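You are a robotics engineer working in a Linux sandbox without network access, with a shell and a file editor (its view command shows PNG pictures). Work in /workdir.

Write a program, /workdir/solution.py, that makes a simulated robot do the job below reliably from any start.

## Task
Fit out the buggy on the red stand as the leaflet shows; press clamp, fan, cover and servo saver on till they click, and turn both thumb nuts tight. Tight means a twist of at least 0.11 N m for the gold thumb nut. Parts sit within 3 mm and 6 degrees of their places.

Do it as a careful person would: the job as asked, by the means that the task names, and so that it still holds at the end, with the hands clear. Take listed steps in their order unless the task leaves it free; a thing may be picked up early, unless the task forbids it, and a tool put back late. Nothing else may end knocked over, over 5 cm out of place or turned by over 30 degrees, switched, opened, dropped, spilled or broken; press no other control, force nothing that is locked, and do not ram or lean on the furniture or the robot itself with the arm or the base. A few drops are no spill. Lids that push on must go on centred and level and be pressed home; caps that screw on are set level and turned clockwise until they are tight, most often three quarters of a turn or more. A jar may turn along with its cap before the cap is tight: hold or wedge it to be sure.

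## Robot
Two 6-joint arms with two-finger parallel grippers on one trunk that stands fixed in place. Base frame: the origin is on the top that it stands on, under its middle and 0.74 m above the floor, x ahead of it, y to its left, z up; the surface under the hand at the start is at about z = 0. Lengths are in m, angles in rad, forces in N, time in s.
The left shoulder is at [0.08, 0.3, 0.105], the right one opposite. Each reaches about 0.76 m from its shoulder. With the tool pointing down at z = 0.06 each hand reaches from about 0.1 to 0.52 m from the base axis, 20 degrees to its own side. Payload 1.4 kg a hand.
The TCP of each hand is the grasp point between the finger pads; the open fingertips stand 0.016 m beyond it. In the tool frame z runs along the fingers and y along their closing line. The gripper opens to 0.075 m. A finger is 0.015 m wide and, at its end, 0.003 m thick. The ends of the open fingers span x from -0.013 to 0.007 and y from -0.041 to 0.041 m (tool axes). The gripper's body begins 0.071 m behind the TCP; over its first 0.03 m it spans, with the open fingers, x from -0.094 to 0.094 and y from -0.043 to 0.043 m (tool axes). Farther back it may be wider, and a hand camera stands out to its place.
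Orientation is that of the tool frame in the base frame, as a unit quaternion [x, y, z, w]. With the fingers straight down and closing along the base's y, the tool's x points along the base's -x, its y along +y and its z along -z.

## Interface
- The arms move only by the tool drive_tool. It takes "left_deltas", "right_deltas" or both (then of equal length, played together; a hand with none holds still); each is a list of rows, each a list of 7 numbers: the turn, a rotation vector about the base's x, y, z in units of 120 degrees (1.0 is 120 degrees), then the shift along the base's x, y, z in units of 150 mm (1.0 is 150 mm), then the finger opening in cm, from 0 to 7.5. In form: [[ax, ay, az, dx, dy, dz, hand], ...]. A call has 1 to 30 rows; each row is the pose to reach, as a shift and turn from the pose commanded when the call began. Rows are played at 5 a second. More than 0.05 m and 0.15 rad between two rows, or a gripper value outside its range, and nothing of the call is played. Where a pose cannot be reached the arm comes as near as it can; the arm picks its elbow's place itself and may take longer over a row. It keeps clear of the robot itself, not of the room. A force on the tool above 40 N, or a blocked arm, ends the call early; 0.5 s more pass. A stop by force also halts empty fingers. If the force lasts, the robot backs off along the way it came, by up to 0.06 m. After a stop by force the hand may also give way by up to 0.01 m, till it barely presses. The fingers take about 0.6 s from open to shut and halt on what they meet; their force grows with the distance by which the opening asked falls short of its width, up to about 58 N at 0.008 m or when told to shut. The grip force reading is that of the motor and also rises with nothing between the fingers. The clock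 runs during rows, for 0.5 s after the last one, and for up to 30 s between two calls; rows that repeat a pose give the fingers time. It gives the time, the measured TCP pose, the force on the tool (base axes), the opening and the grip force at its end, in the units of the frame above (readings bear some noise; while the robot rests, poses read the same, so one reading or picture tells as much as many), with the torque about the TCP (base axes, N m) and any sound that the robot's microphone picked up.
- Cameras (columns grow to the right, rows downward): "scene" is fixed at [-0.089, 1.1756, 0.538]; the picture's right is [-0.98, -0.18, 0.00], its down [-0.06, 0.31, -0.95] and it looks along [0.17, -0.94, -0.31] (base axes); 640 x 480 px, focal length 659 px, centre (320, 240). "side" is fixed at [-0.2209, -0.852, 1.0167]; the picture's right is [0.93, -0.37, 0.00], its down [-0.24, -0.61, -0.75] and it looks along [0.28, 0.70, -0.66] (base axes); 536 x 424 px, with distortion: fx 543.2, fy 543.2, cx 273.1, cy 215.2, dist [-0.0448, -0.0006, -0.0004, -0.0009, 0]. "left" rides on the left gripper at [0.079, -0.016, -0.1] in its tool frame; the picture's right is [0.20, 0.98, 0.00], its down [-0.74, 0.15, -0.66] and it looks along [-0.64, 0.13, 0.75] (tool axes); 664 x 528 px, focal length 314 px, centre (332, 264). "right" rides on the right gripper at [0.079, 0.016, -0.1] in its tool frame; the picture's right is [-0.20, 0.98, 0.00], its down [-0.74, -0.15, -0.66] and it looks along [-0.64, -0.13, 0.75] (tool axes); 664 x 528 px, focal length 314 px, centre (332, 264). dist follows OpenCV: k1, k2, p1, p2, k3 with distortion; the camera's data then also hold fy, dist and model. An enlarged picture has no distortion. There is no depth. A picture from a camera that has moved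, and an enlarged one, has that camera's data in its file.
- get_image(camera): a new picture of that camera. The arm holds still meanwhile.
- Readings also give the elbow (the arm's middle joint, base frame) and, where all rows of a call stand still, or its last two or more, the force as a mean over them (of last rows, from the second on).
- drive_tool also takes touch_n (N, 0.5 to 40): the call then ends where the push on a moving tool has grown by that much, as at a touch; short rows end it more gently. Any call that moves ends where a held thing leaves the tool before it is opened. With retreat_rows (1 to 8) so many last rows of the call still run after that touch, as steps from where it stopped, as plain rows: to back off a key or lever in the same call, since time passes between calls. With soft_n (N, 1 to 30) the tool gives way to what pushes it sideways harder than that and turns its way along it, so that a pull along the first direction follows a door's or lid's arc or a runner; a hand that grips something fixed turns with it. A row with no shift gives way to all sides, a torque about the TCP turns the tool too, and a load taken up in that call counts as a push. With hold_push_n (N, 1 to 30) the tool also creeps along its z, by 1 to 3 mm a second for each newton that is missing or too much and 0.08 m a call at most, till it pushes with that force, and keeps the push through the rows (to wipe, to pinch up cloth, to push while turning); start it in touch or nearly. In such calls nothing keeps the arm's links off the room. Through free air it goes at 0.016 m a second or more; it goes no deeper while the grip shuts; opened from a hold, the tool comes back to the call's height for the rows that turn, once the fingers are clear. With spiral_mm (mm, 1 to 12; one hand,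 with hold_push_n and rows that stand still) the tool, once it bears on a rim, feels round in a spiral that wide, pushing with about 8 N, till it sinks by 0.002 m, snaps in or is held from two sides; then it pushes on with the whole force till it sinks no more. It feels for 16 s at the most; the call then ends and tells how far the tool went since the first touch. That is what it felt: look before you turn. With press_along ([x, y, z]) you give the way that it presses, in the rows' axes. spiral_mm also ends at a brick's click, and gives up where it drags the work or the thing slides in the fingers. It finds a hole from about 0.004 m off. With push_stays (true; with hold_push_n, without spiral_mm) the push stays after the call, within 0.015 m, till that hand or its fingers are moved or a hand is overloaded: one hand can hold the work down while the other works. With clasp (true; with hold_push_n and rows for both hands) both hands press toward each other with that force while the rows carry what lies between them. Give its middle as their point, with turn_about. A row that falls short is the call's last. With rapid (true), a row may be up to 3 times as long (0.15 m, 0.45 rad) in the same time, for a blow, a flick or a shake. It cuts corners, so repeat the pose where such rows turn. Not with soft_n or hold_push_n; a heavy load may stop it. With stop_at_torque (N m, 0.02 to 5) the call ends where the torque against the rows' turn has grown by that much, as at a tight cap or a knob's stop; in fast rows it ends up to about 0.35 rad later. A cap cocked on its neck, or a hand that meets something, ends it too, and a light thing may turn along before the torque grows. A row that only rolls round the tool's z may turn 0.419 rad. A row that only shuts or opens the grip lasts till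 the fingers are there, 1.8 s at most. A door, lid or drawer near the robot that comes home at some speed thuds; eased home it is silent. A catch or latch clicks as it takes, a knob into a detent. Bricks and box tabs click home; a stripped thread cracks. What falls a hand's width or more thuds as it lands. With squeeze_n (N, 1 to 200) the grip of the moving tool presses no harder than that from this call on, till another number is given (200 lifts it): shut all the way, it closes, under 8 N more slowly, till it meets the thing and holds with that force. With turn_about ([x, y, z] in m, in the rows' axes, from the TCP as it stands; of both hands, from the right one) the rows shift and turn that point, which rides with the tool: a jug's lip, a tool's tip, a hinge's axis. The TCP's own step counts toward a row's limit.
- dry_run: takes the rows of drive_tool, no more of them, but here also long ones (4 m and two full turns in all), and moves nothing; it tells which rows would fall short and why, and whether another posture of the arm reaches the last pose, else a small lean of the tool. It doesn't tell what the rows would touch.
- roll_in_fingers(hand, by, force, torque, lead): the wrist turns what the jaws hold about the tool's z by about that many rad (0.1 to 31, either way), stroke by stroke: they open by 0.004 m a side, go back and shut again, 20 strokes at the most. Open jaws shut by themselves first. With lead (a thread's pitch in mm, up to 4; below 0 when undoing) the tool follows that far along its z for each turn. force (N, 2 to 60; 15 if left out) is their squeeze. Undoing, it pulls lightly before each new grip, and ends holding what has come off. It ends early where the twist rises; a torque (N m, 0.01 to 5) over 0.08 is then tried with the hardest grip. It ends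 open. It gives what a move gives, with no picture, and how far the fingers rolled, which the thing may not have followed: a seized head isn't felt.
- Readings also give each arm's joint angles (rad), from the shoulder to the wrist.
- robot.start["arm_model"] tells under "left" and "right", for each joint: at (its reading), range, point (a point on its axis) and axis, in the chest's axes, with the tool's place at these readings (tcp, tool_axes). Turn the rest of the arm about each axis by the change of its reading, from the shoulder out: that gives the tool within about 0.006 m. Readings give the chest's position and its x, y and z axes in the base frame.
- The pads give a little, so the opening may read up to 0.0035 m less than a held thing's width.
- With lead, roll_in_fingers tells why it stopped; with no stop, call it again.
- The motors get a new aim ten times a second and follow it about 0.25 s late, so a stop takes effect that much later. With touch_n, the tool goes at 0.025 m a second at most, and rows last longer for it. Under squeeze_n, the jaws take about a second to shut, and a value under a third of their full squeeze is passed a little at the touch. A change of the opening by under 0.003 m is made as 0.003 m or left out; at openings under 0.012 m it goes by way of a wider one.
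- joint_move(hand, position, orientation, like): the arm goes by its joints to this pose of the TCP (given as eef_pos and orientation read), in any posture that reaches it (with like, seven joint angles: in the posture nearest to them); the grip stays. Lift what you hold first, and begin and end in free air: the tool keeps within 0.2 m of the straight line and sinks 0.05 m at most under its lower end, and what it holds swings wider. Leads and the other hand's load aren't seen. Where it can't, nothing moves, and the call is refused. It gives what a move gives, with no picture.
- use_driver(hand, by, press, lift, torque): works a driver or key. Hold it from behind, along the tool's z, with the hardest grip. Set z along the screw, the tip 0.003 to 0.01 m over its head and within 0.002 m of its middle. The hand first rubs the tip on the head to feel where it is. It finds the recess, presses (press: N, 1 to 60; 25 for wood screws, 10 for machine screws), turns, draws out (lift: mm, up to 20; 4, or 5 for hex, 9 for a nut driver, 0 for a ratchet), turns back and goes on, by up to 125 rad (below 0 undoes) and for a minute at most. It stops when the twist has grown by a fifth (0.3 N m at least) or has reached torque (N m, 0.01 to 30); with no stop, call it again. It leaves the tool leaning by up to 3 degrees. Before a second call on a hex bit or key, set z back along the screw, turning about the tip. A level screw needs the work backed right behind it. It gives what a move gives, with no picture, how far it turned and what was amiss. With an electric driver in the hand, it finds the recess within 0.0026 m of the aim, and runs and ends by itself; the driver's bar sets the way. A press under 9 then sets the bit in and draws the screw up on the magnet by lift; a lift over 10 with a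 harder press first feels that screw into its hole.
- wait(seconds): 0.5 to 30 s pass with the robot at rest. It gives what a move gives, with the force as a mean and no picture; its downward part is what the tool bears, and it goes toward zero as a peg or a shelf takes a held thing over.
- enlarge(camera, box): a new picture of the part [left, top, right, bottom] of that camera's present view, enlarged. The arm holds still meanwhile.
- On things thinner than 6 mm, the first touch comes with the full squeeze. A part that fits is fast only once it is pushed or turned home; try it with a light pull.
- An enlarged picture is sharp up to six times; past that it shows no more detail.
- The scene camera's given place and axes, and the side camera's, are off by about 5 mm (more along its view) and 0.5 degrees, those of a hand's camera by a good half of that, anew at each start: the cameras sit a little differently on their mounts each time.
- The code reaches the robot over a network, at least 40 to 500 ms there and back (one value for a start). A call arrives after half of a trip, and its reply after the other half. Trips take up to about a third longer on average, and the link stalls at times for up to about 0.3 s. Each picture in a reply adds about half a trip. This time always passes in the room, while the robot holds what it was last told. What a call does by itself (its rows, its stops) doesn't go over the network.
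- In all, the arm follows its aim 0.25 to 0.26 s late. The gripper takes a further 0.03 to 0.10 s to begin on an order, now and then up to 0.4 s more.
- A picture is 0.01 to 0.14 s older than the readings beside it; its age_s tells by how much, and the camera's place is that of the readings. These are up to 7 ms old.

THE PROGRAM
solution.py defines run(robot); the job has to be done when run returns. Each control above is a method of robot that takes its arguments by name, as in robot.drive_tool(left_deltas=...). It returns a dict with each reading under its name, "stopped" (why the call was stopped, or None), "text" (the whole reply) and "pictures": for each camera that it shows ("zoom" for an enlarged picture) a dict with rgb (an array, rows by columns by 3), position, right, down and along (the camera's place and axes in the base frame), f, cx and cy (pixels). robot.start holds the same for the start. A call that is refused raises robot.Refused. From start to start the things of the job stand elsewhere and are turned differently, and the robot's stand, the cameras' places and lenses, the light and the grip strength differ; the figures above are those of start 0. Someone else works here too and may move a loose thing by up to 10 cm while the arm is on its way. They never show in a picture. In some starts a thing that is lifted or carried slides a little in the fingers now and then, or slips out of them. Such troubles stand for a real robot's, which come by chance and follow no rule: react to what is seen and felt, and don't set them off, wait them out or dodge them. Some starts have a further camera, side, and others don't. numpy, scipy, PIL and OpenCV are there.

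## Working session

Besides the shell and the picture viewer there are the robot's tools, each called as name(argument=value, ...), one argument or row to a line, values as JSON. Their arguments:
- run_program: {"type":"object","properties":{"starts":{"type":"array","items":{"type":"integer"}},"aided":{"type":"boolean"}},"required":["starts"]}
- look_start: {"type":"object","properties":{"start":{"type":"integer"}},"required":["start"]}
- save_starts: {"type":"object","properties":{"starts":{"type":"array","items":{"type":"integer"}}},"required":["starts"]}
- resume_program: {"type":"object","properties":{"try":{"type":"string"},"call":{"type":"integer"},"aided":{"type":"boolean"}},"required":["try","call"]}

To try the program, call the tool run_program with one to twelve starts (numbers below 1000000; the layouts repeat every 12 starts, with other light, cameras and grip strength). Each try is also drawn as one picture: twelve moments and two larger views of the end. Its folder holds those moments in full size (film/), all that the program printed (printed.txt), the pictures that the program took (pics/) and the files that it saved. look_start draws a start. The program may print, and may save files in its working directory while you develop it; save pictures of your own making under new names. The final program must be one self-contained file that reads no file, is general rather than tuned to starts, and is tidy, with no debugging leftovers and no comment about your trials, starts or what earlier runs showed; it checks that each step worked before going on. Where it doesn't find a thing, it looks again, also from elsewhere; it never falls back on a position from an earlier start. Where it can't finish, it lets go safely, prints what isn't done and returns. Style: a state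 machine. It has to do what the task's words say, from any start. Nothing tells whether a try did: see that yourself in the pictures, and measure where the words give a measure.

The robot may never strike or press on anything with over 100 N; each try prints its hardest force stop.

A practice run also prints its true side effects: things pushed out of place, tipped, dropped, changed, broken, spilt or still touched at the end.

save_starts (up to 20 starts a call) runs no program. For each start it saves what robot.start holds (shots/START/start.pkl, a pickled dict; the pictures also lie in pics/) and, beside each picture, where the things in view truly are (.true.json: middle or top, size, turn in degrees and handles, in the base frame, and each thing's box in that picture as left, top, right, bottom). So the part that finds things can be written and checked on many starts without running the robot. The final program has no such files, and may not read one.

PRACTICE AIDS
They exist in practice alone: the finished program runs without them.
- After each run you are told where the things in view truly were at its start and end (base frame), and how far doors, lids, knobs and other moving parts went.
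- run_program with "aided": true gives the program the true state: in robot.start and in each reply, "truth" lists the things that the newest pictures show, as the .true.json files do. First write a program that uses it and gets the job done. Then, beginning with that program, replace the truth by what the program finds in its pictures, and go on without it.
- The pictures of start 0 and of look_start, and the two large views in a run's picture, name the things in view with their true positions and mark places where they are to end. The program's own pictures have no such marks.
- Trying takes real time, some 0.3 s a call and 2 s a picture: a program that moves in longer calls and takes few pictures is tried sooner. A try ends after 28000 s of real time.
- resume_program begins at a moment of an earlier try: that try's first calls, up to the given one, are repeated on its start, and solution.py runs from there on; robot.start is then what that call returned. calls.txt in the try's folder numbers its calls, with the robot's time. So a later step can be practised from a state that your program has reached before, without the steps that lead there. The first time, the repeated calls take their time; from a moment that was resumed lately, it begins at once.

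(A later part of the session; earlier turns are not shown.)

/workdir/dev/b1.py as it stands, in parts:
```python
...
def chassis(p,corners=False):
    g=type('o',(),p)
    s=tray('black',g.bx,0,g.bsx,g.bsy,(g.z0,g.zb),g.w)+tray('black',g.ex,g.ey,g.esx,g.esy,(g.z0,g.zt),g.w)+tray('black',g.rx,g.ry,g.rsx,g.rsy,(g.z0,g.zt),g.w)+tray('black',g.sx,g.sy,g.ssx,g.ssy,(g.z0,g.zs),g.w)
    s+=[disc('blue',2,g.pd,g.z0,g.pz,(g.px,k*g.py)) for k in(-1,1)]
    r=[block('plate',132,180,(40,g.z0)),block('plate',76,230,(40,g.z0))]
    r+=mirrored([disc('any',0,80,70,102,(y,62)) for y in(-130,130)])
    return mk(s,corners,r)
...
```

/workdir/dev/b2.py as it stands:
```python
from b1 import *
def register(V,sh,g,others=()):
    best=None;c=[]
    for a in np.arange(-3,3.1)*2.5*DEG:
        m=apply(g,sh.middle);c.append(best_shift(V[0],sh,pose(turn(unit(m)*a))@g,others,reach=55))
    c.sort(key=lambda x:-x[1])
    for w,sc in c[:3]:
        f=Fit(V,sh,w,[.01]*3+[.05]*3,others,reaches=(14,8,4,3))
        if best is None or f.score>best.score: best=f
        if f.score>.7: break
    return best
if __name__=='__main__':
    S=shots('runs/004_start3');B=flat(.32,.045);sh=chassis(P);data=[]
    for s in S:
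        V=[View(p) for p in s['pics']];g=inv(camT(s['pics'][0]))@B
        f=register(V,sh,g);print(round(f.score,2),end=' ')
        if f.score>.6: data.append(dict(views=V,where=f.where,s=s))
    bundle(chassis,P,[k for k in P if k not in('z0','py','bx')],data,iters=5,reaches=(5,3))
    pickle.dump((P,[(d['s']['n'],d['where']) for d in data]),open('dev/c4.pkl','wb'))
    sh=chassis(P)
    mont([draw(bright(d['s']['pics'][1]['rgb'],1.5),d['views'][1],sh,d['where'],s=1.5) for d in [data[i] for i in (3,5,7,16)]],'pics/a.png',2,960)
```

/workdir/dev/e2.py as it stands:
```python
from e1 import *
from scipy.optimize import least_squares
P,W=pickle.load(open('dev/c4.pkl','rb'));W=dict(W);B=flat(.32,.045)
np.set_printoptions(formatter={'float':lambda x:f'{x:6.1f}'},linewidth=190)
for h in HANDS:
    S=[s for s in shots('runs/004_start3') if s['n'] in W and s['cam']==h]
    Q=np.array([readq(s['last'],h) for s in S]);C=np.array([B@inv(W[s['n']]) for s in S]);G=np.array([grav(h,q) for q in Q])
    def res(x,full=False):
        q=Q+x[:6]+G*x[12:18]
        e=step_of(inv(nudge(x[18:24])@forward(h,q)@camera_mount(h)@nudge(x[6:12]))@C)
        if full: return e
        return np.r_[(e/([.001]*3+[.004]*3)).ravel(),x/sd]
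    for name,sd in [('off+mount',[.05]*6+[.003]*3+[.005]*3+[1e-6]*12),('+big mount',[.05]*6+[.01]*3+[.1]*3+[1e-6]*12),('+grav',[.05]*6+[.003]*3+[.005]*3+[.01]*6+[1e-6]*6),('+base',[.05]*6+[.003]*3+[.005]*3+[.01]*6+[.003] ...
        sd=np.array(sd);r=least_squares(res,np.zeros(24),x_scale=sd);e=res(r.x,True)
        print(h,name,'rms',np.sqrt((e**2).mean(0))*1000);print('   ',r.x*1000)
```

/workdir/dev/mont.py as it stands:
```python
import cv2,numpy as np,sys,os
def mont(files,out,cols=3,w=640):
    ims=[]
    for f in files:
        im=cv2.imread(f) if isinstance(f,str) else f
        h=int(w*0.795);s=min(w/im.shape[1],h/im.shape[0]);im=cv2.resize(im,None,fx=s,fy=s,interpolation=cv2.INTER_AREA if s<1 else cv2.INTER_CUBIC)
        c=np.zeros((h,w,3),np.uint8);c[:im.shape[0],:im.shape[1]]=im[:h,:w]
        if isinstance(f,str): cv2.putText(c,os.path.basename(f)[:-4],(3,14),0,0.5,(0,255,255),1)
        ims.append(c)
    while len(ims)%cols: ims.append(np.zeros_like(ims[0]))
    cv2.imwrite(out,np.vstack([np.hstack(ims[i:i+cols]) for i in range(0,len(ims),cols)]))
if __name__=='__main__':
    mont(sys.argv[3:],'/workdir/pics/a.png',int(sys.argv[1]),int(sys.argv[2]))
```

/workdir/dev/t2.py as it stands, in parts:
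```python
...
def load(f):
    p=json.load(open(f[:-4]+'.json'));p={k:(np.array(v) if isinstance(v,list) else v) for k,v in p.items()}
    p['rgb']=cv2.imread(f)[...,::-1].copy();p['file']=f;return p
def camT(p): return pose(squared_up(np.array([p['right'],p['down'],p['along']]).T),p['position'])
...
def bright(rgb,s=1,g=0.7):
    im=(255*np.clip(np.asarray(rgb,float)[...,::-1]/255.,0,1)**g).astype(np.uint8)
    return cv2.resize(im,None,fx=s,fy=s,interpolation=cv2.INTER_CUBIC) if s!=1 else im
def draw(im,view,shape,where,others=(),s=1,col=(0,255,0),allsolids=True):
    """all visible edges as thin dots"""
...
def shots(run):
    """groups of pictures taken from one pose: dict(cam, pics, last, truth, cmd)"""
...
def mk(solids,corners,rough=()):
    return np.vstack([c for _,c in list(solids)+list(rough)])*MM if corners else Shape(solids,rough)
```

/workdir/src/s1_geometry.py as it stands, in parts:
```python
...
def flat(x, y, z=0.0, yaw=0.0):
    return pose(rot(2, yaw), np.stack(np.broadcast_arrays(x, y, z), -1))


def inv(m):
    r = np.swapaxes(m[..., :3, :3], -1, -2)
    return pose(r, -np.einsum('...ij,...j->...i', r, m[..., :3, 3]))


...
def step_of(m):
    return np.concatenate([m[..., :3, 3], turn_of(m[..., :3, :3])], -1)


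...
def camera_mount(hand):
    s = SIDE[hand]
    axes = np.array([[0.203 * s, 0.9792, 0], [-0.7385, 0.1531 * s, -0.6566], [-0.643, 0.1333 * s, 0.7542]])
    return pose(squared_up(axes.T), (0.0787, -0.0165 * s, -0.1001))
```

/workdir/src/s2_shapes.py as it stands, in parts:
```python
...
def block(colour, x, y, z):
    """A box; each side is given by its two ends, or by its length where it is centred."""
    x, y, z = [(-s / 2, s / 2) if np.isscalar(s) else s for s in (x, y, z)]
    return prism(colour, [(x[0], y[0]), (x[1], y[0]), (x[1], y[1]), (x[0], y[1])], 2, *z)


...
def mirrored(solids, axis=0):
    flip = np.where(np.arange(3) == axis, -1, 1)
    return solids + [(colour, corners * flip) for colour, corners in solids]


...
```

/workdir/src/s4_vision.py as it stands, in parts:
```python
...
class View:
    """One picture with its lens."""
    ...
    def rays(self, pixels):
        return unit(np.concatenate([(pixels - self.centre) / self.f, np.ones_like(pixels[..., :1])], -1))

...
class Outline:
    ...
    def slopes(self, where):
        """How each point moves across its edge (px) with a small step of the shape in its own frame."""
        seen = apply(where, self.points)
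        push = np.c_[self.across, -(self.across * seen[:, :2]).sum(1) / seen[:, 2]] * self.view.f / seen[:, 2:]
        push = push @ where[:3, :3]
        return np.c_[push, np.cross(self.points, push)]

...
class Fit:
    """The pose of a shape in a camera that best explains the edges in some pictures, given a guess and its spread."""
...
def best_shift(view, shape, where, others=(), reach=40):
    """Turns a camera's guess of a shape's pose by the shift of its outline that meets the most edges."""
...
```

View /workdir/pics/a.png

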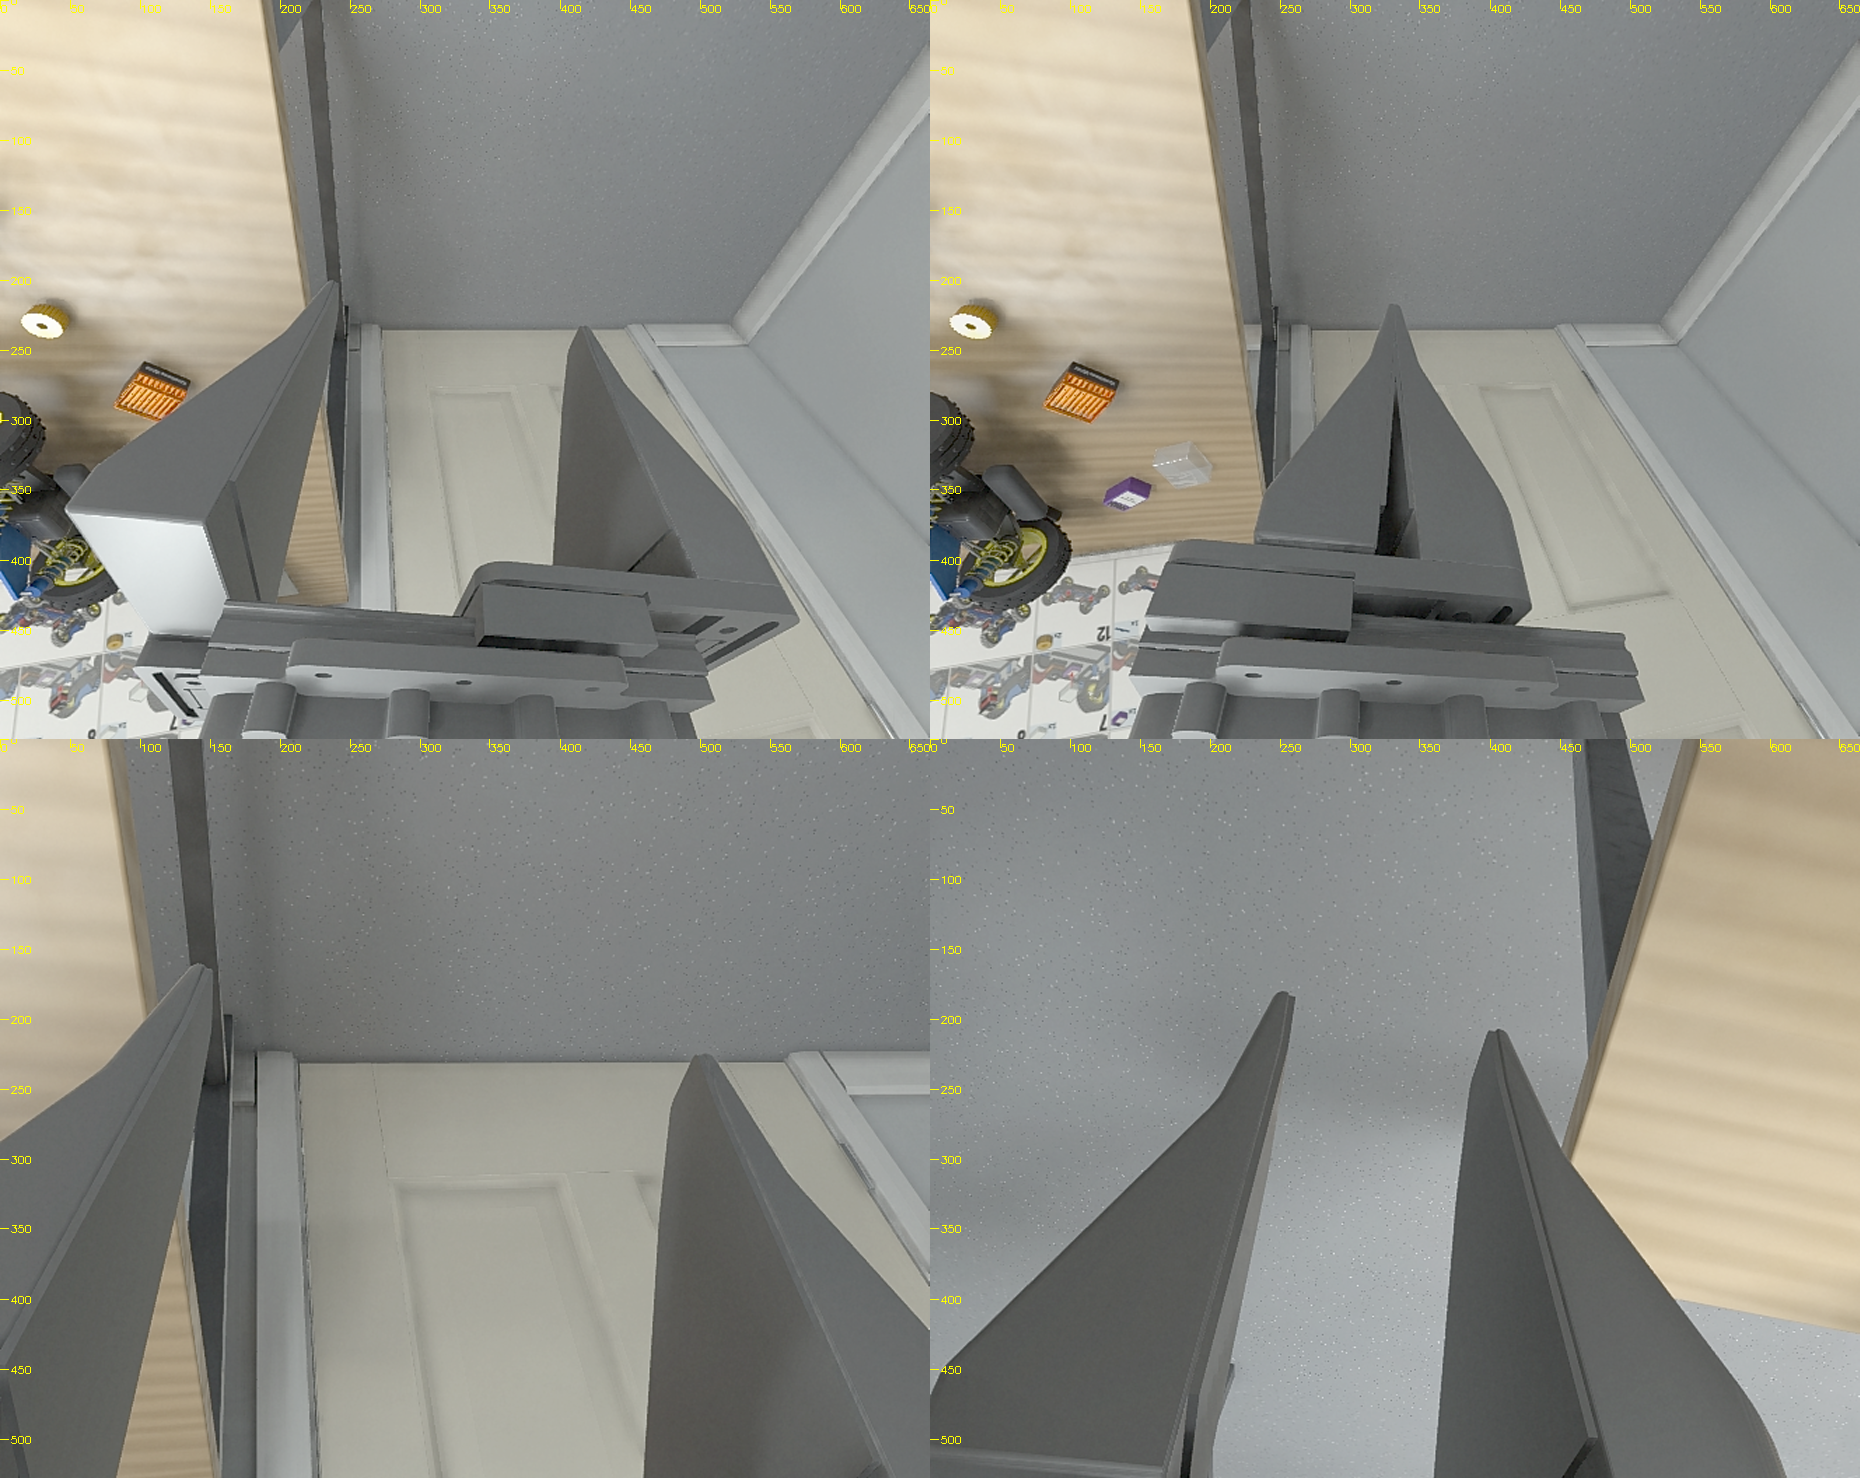

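```bash
cd /workdir; cat > dev/h1.py <<'EOF'
from t2 import *
P=dict(z0=16,z1=-4,z2=-33,z3=-42,f0=6.5,f3=7.5,b0=-6,b1=-25,b2=-52,i0=0,i3=3,o0=2.5,o1=8,o2=27,o3=31)
def handshape(p,opening,corners=False):
    g=type('o',(),p);L=lambda a,b,z:a+(b-a)*(g.z0-z)/(g.z0-g.z3)
    lev=[(g.z0,g.b0,g.o0),(g.z1,g.b1,g.o1),(g.z2,g.b2,g.o2),(g.z3,-70,g.o3)]
    ring=[[(x,opening/2+y,z) for x in(L(g.f0,g.f3,z),b) for y in(L(g.i0,g.i3,z),o)] for z,b,o in lev]
    s=mirrored([('hand',np.array(ring[i]+ring[i+1])) for i in range(3)],1)
    r=[block('any',(-94,9),opening+68,(-62,-43)),block('any',(-94,9),96,(-90,-55))]
    return mk(s,corners,r)
if __name__=='__main__':
    data=[]
    for i in range(12):
        for h in HANDS: data.append(dict(views=[View(load(f'shots/{i}/pics/000_{h}.png'))],h=h,op=75))
    for s in shots('runs/005_start1'):
        if s['cam']=='left': data.append(dict(views=[View(p) for p in s['pics']],h='left',op=s['last']['left_opening']*1000))
    for s in shots('runs/004_start3')[::3]: data.append(dict(views=[View(p) for p in s['pics']],h=s['cam'],op=75))
    free=[k for k in P if k not in('z0','i0','z3')]
    for d in data:
        d['guess']=inv(camera_mount(d['h']));d['where']=best_shift(d['views'][0],handshape(P,d['op']),d['guess'],reach=16)[0]
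    sp=np.array([.003]*3+[.006]*3)
    for it in range(8):
        H=np.eye(len(free))/3.**2;g=np.zeros(len(free));sc=[]
        for d in data:
            sh=handshape(P,d['op']);dC=[(handshape({**P,k:P[k]+.01},d['op'],True)-sh.corners)/.01 for k in free]
            f=Fit(d['views'],sh,d['guess'],sp,(),(12,6,3) if it<3 else (5,3),start=d['where']);d['where']=f.where;sc.append(f.score);d['fit']=f
            A=np.vstack([np.c_[o.slopes(f.where),np.array([((c[sh.edges[o.edge,0]]*(1-o.t)+c[sh.edges[o.edge,1]]*o.t)*o.slopes(f.where)[:,:3]).sum(1) for c in dC]).T] for o,_,_ in f.matches])
            b=np.concatenate([m for _,m,_ in f.matches]);w=np.concatenate([w for *_,w in f.matches])*.4
            M=A.T@(A*w[:,None]);v=A.T@(w*b);Pr=np.diag(1/sp**2);v[:6]-=Pr@step_of(inv(d['guess'])@f.where)
            K=np.linalg.inv(M[:6,:6]+Pr);H+=M[6:,6:]-M[6:,:6]@K@M[:6,6:];g+=v[6:]-M[6:,:6]@K@v[:6]
        dx=np.linalg.solve(H,g)
        for k,x in zip(free,dx): P[k]+=np.clip(1.4*x,-1.5,1.5)
        print(np.mean(sc).round(2),np.abs(dx).max().round(2))
    print({k:round(float(v),2) for k,v in P.items()})
    E=np.array([step_of(inv(d['guess'])@d['where']) for d in data])*1000
    print(E[:24].mean(0),E[:24].std(0));print(E[24:].round(1))
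    mont([draw(bright(d['views'][k].rgb),d['views'][k],handshape(P,d['op']),d['where']) for d,k in [(data[1],0),(data[25],0),(data[26],0),(data[25],1),(data[27],1),(data[-1],1)]],'pics/a.png',3,640)
EOF
python3 dev/h1.py
```

```text
0.4 2.34
0.45 1.5
0.47 1.35
0.48 0.93
0.48 0.64
0.49 0.42
0.49 0.5
0.5 0.42
{'z0': 16.0, 'z1': -8.12, 'z2': -36.21, 'z3': -42.0, 'f0': 4.74, 'f3': 5.65, 'b0': -5.77, 'b1': -28.98, 'b2': -43.41, 'i0': 0.0, 'i3': 2.6, 'o0': 3.24, 'o1': 7.35, 'o2': 27.53, 'o3': 27.87}
[ 0.3153  0.1066 -1.1111  0.3053  0.3939  0.085 ] [2.3093 2.2723 2.1152 1.5726 0.605  1.3897]
[[-0.9 -1.7 -4.5 -0.  -0.9  0.3]
 [ 1.7 -1.5 -1.1  0.9 -3.4  4. ]
 [-5.6  1.1 -2.5 -1.7 -0.2 -0.1]
 [ 1.1 -1.5 -0.3  2.2 -2.6  5.7]
 [-2.  -3.5 -0.  -0.3  0.4  1.3]
 [-0.  -3.8  2.9  3.   1.3 -1.3]
 [-2.2 -3.2 -1.  -0.3 -0.2  1.6]
 [ 0.6  0.9  1.9 -4.2  0.3  1.4]
 [-0.1 -0.  -1.1  3.6 -0.6  0.1]
 [-0.   0.1 -1.5  1.   0.3  1.7]
 [ 0.1  0.1 -2.4  1.  -0.4 -1.5]
 [ 0.3  0.  -1.6  0.  -0.6  3.4]]
```

View /workdir/pics/a.png

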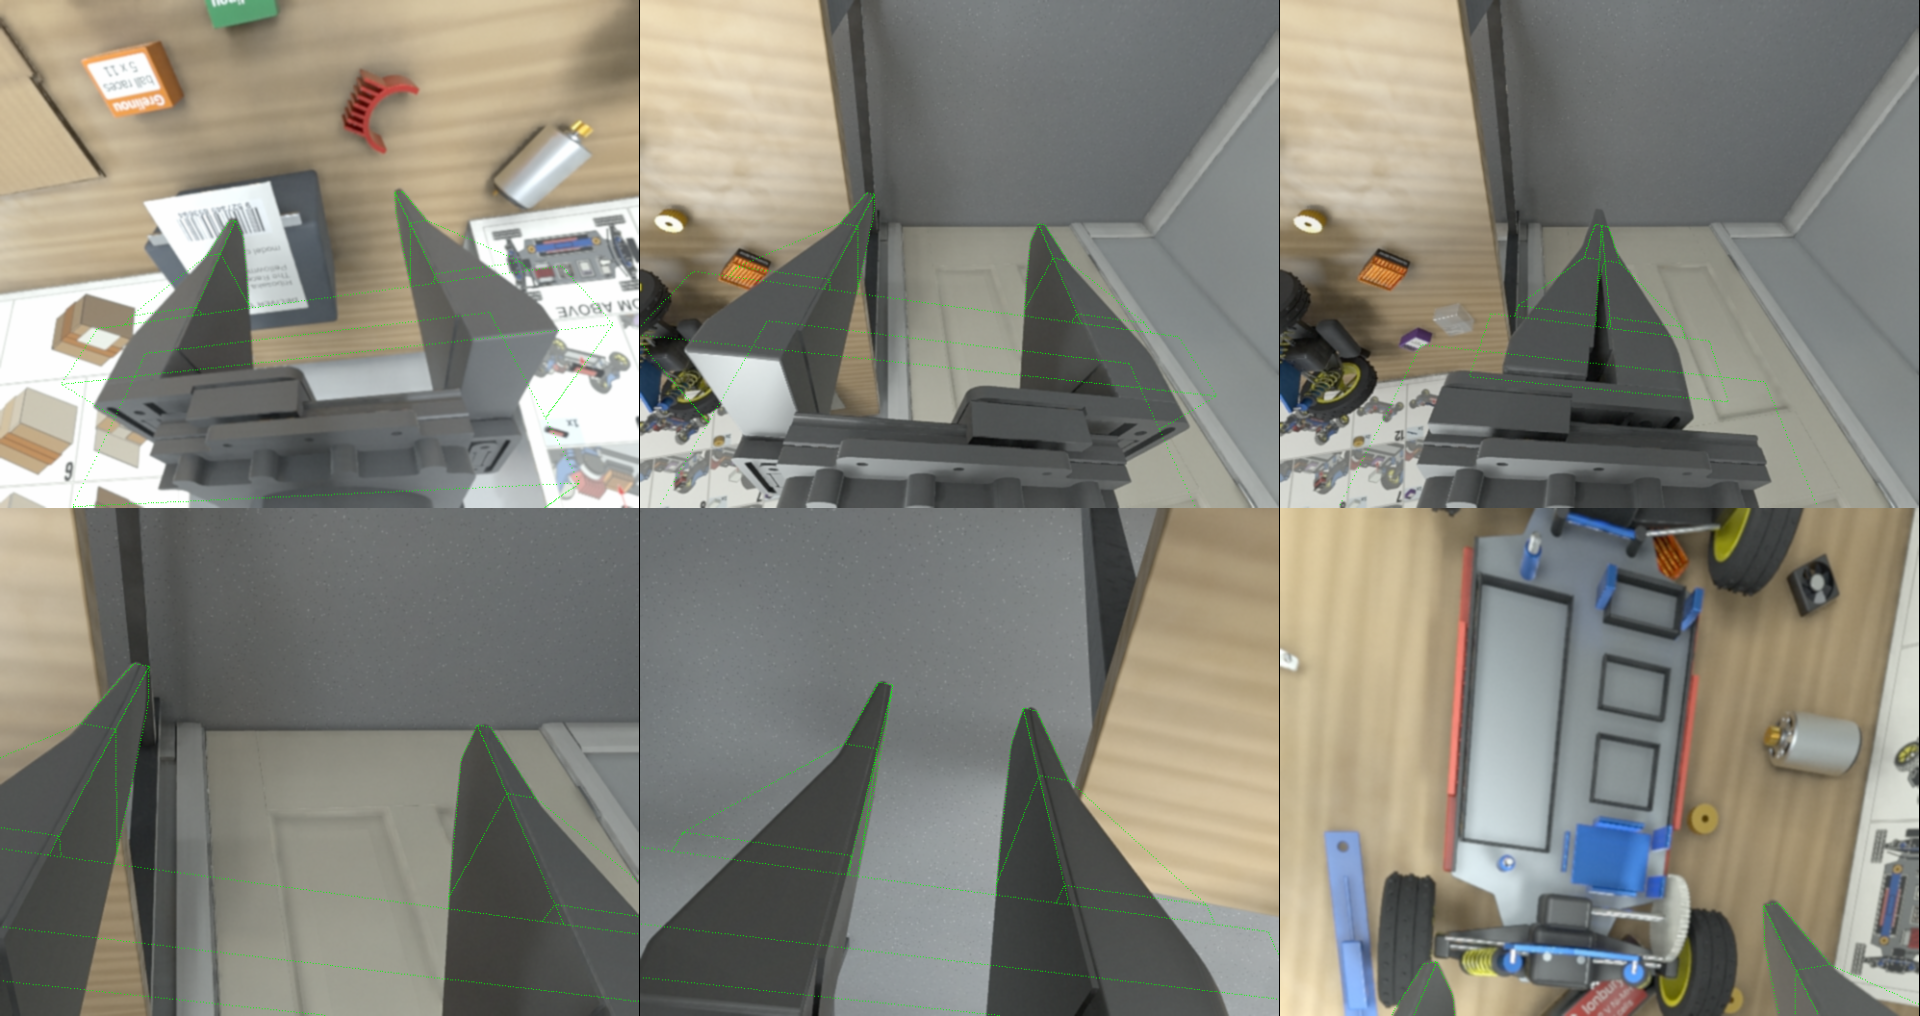

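```bash
cd /workdir; python3 - <<'EOF'
from dev.t2 import *
M=camera_mount('left');v=View(load('runs/005_start1/pics/018_left.png'))
def tri(a,b,s):
    A=np.zeros((3,3));B=np.zeros(3)
    for px,dy in((a,s*.0375),(b,0)):
        d=M[:3,:3]@v.rays(np.array(px,float)-.5);o=M[:3,3]-[0,dy,0];Pm=np.eye(3)-np.outer(d,d);A+=Pm;B+=Pm@o
    return (np.linalg.solve(A,B)*1000).round(1)
print('tip',tri((238,201),(330,217.5),-1),tri((418,233),(333,218),1))
print('knee',tri((202.8,238.5),(317,255),-1),tri((447,275),(350,259),1))
print('knee2',tri((69,333.6),(239,350),-1))
print('corner',tri((48.6,365.7),(232,384),-1),tri((146,373),(319,391),-1))
print('R base',tri((570,444),(430,434),1),tri((341,402),(179,386),1))
EOF
```

```text
tip [ 9.1 -2.9 10.9] [ 9.  -1.6 10.9]
knee [ 11.1  -7.7 -17.7] [  8.8   4.6 -13.9]
knee2 [  9.8 -25.2 -56.8]
corner [  8.8 -25.  -64.6] [ 10.4  -5.4 -64.9]
R base [  6.8  21.9 -70.6] [  5.8 -36.7 -64.8]
```

```bash
cd /workdir; sed -i "s/^P=dict.*/P=dict(z0=16,z1=-11,z2=-52,z3=-60,f0=6.5,f3=7.5,b0=-6,b1=-30,b2=-72,i0=0,i3=3.5,o0=2.5,o1=6.2,o2=23.5,o3=23.5)/; s/(g.z3,-70,g.o3)/(g.z3,-90,g.o3)/; s/r=\[block.*/r=[block('any',(-94,9),opening+50,(-71,-60.1)),block('any',(-94,9),90,(-95,-71))]/" dev/h1.py; python3 dev/h1.py
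```

```text
0.69 6.12
0.75 5.33
0.78 4.26
0.8 2.66
0.8 1.17
0.8 0.18
0.8 0.02
0.8 0.02
{'z0': 16.0, 'z1': -10.61, 'z2': -53.44, 'z3': -60.0, 'f0': 6.0, 'f3': 6.87, 'b0': -4.6, 'b1': -29.89, 'b2': -64.79, 'i0': 0.0, 'i3': 3.64, 'o0': 3.09, 'o1': 7.7, 'o2': 25.18, 'o3': 25.15}
[-0.3541  0.2901 -1.3505 -0.1114 -0.0054  0.4847] [2.6547 2.0926 3.2147 2.6932 2.0354 1.8842]
[[ 0.5 -1.6 -1.2  5.4 -3.6  2.7]
 [ 0.6 -1.6 -1.5  5.3  0.2  2.4]
 [-2.3 -0.9 -0.8  5.1 -3.7 -0.2]
 [ 0.5 -1.6 -1.6  7.5 -2.3  7.9]
 [ 3.4 -2.1 -5.3 -0.3  2.4  0. ]
 [ 3.4 -2.2 -5.  -0.3  2.6  0.2]
 [ 3.4 -2.3 -4.9 -1.   3.3 -2.7]
 [ 3.4 -2.2 -5.4 -0.4  4.  -0.5]
 [-1.2 -0.  -1.   4.4 -1.  -1.9]
 [-1.1  0.1 -1.2  3.8 -1.5 -0.2]
 [-1.1  0.1 -1.7  1.3 -4.5 -2.2]
 [-1.   0.1 -1.5  5.4  0.4  0. ]]
```

View /workdir/pics/a.png

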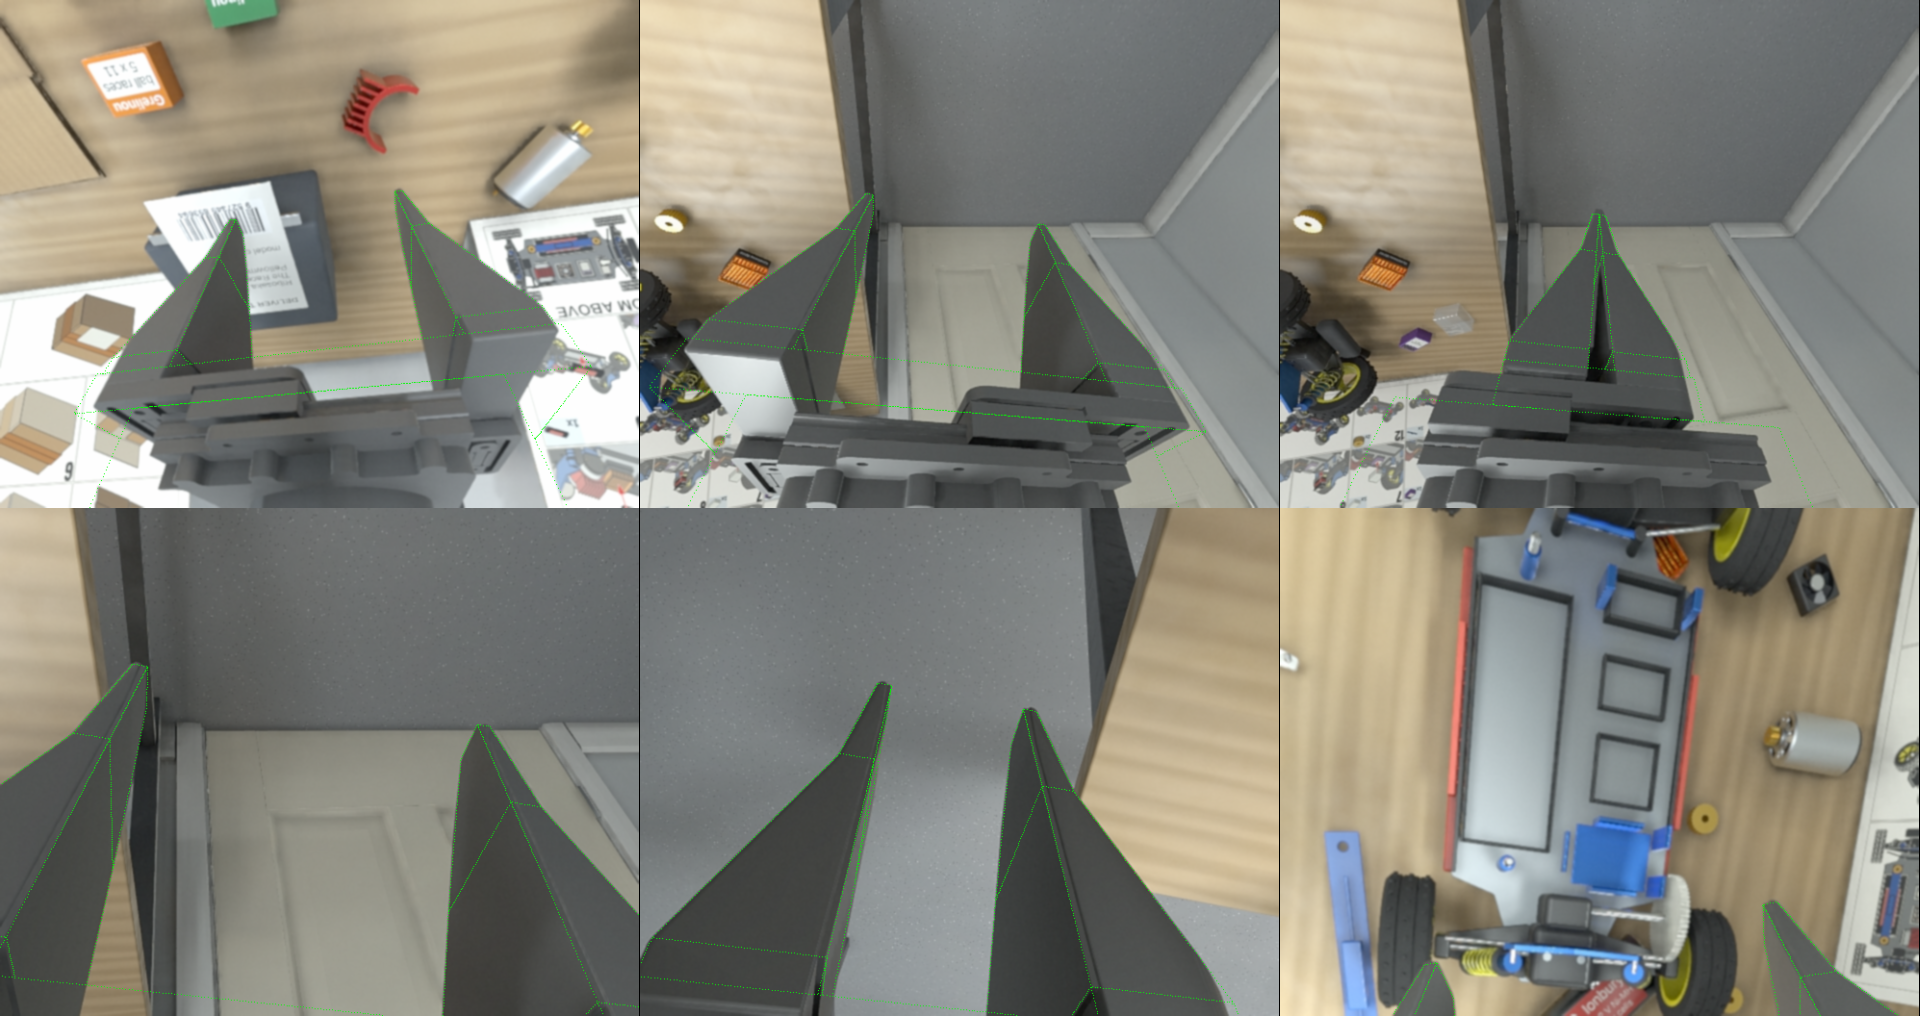

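```bash
cd /workdir
python3 - <<'EOF'
import sys;sys.path.insert(0,'dev')
from b2 import *
P,_=pickle.load(open('dev/c4.pkl','rb'));sh=chassis(P);out=[]
for run,B in [('005_start1',flat(.32,.295)),('005_start10',flat(.27,.045)),('005_start8',flat(.32,.095))]:
    for s in shots('runs/'+run)[:2]:
        V=[View(p) for p in s['pics']];g=inv(camT(s['pics'][0]))@B
        w,_=best_shift(V[0],sh,g,reach=40)
        f=Fit(V,sh,w,[.01]*3+[.01]*3,reaches=(14,8,4,3));print(run,s['cam'],f.score,inv(f.where)[:3,3])
        out.append((run,s['cam'],f.where))
pickle.dump(out,open('dev/c5.pkl','wb'))
mont([bright(load(f'runs/{r}/pics/{n}_zoom.png')['rgb']) for r,n in [('005_start1','007'),('005_start1','009'),('005_start10','005'),('005_start10','006')]],'pics/a.png',2,960)
EOF
ls runs/005_start10/pics | grep png | xargs
```

```text
005_start1 scene 0.35661032164540524 [-0.2071  0.8029  0.344 ]
005_start1 side 0.8121254705823947 [-0.2334 -0.6742  0.9807]
005_start10 scene 0.3617951010600052 [-0.1107  0.7799  0.3379]
005_start10 side 0.9704971942258064 [-0.3813  0.0532  0.9987]
005_start8 scene 0.9162369728991018 [-0.1826 -0.3018  0.9894]
005_start8 side 0.8182012098410519 [ 0.1215 -0.9322  0.9783]
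000_left.png 000_right.png 000_scene.png 000_side.png 005_zoom.png 006_zoom.png 007_zoom.png 008_zoom.png 009_zoom.png 010_zoom.png
```

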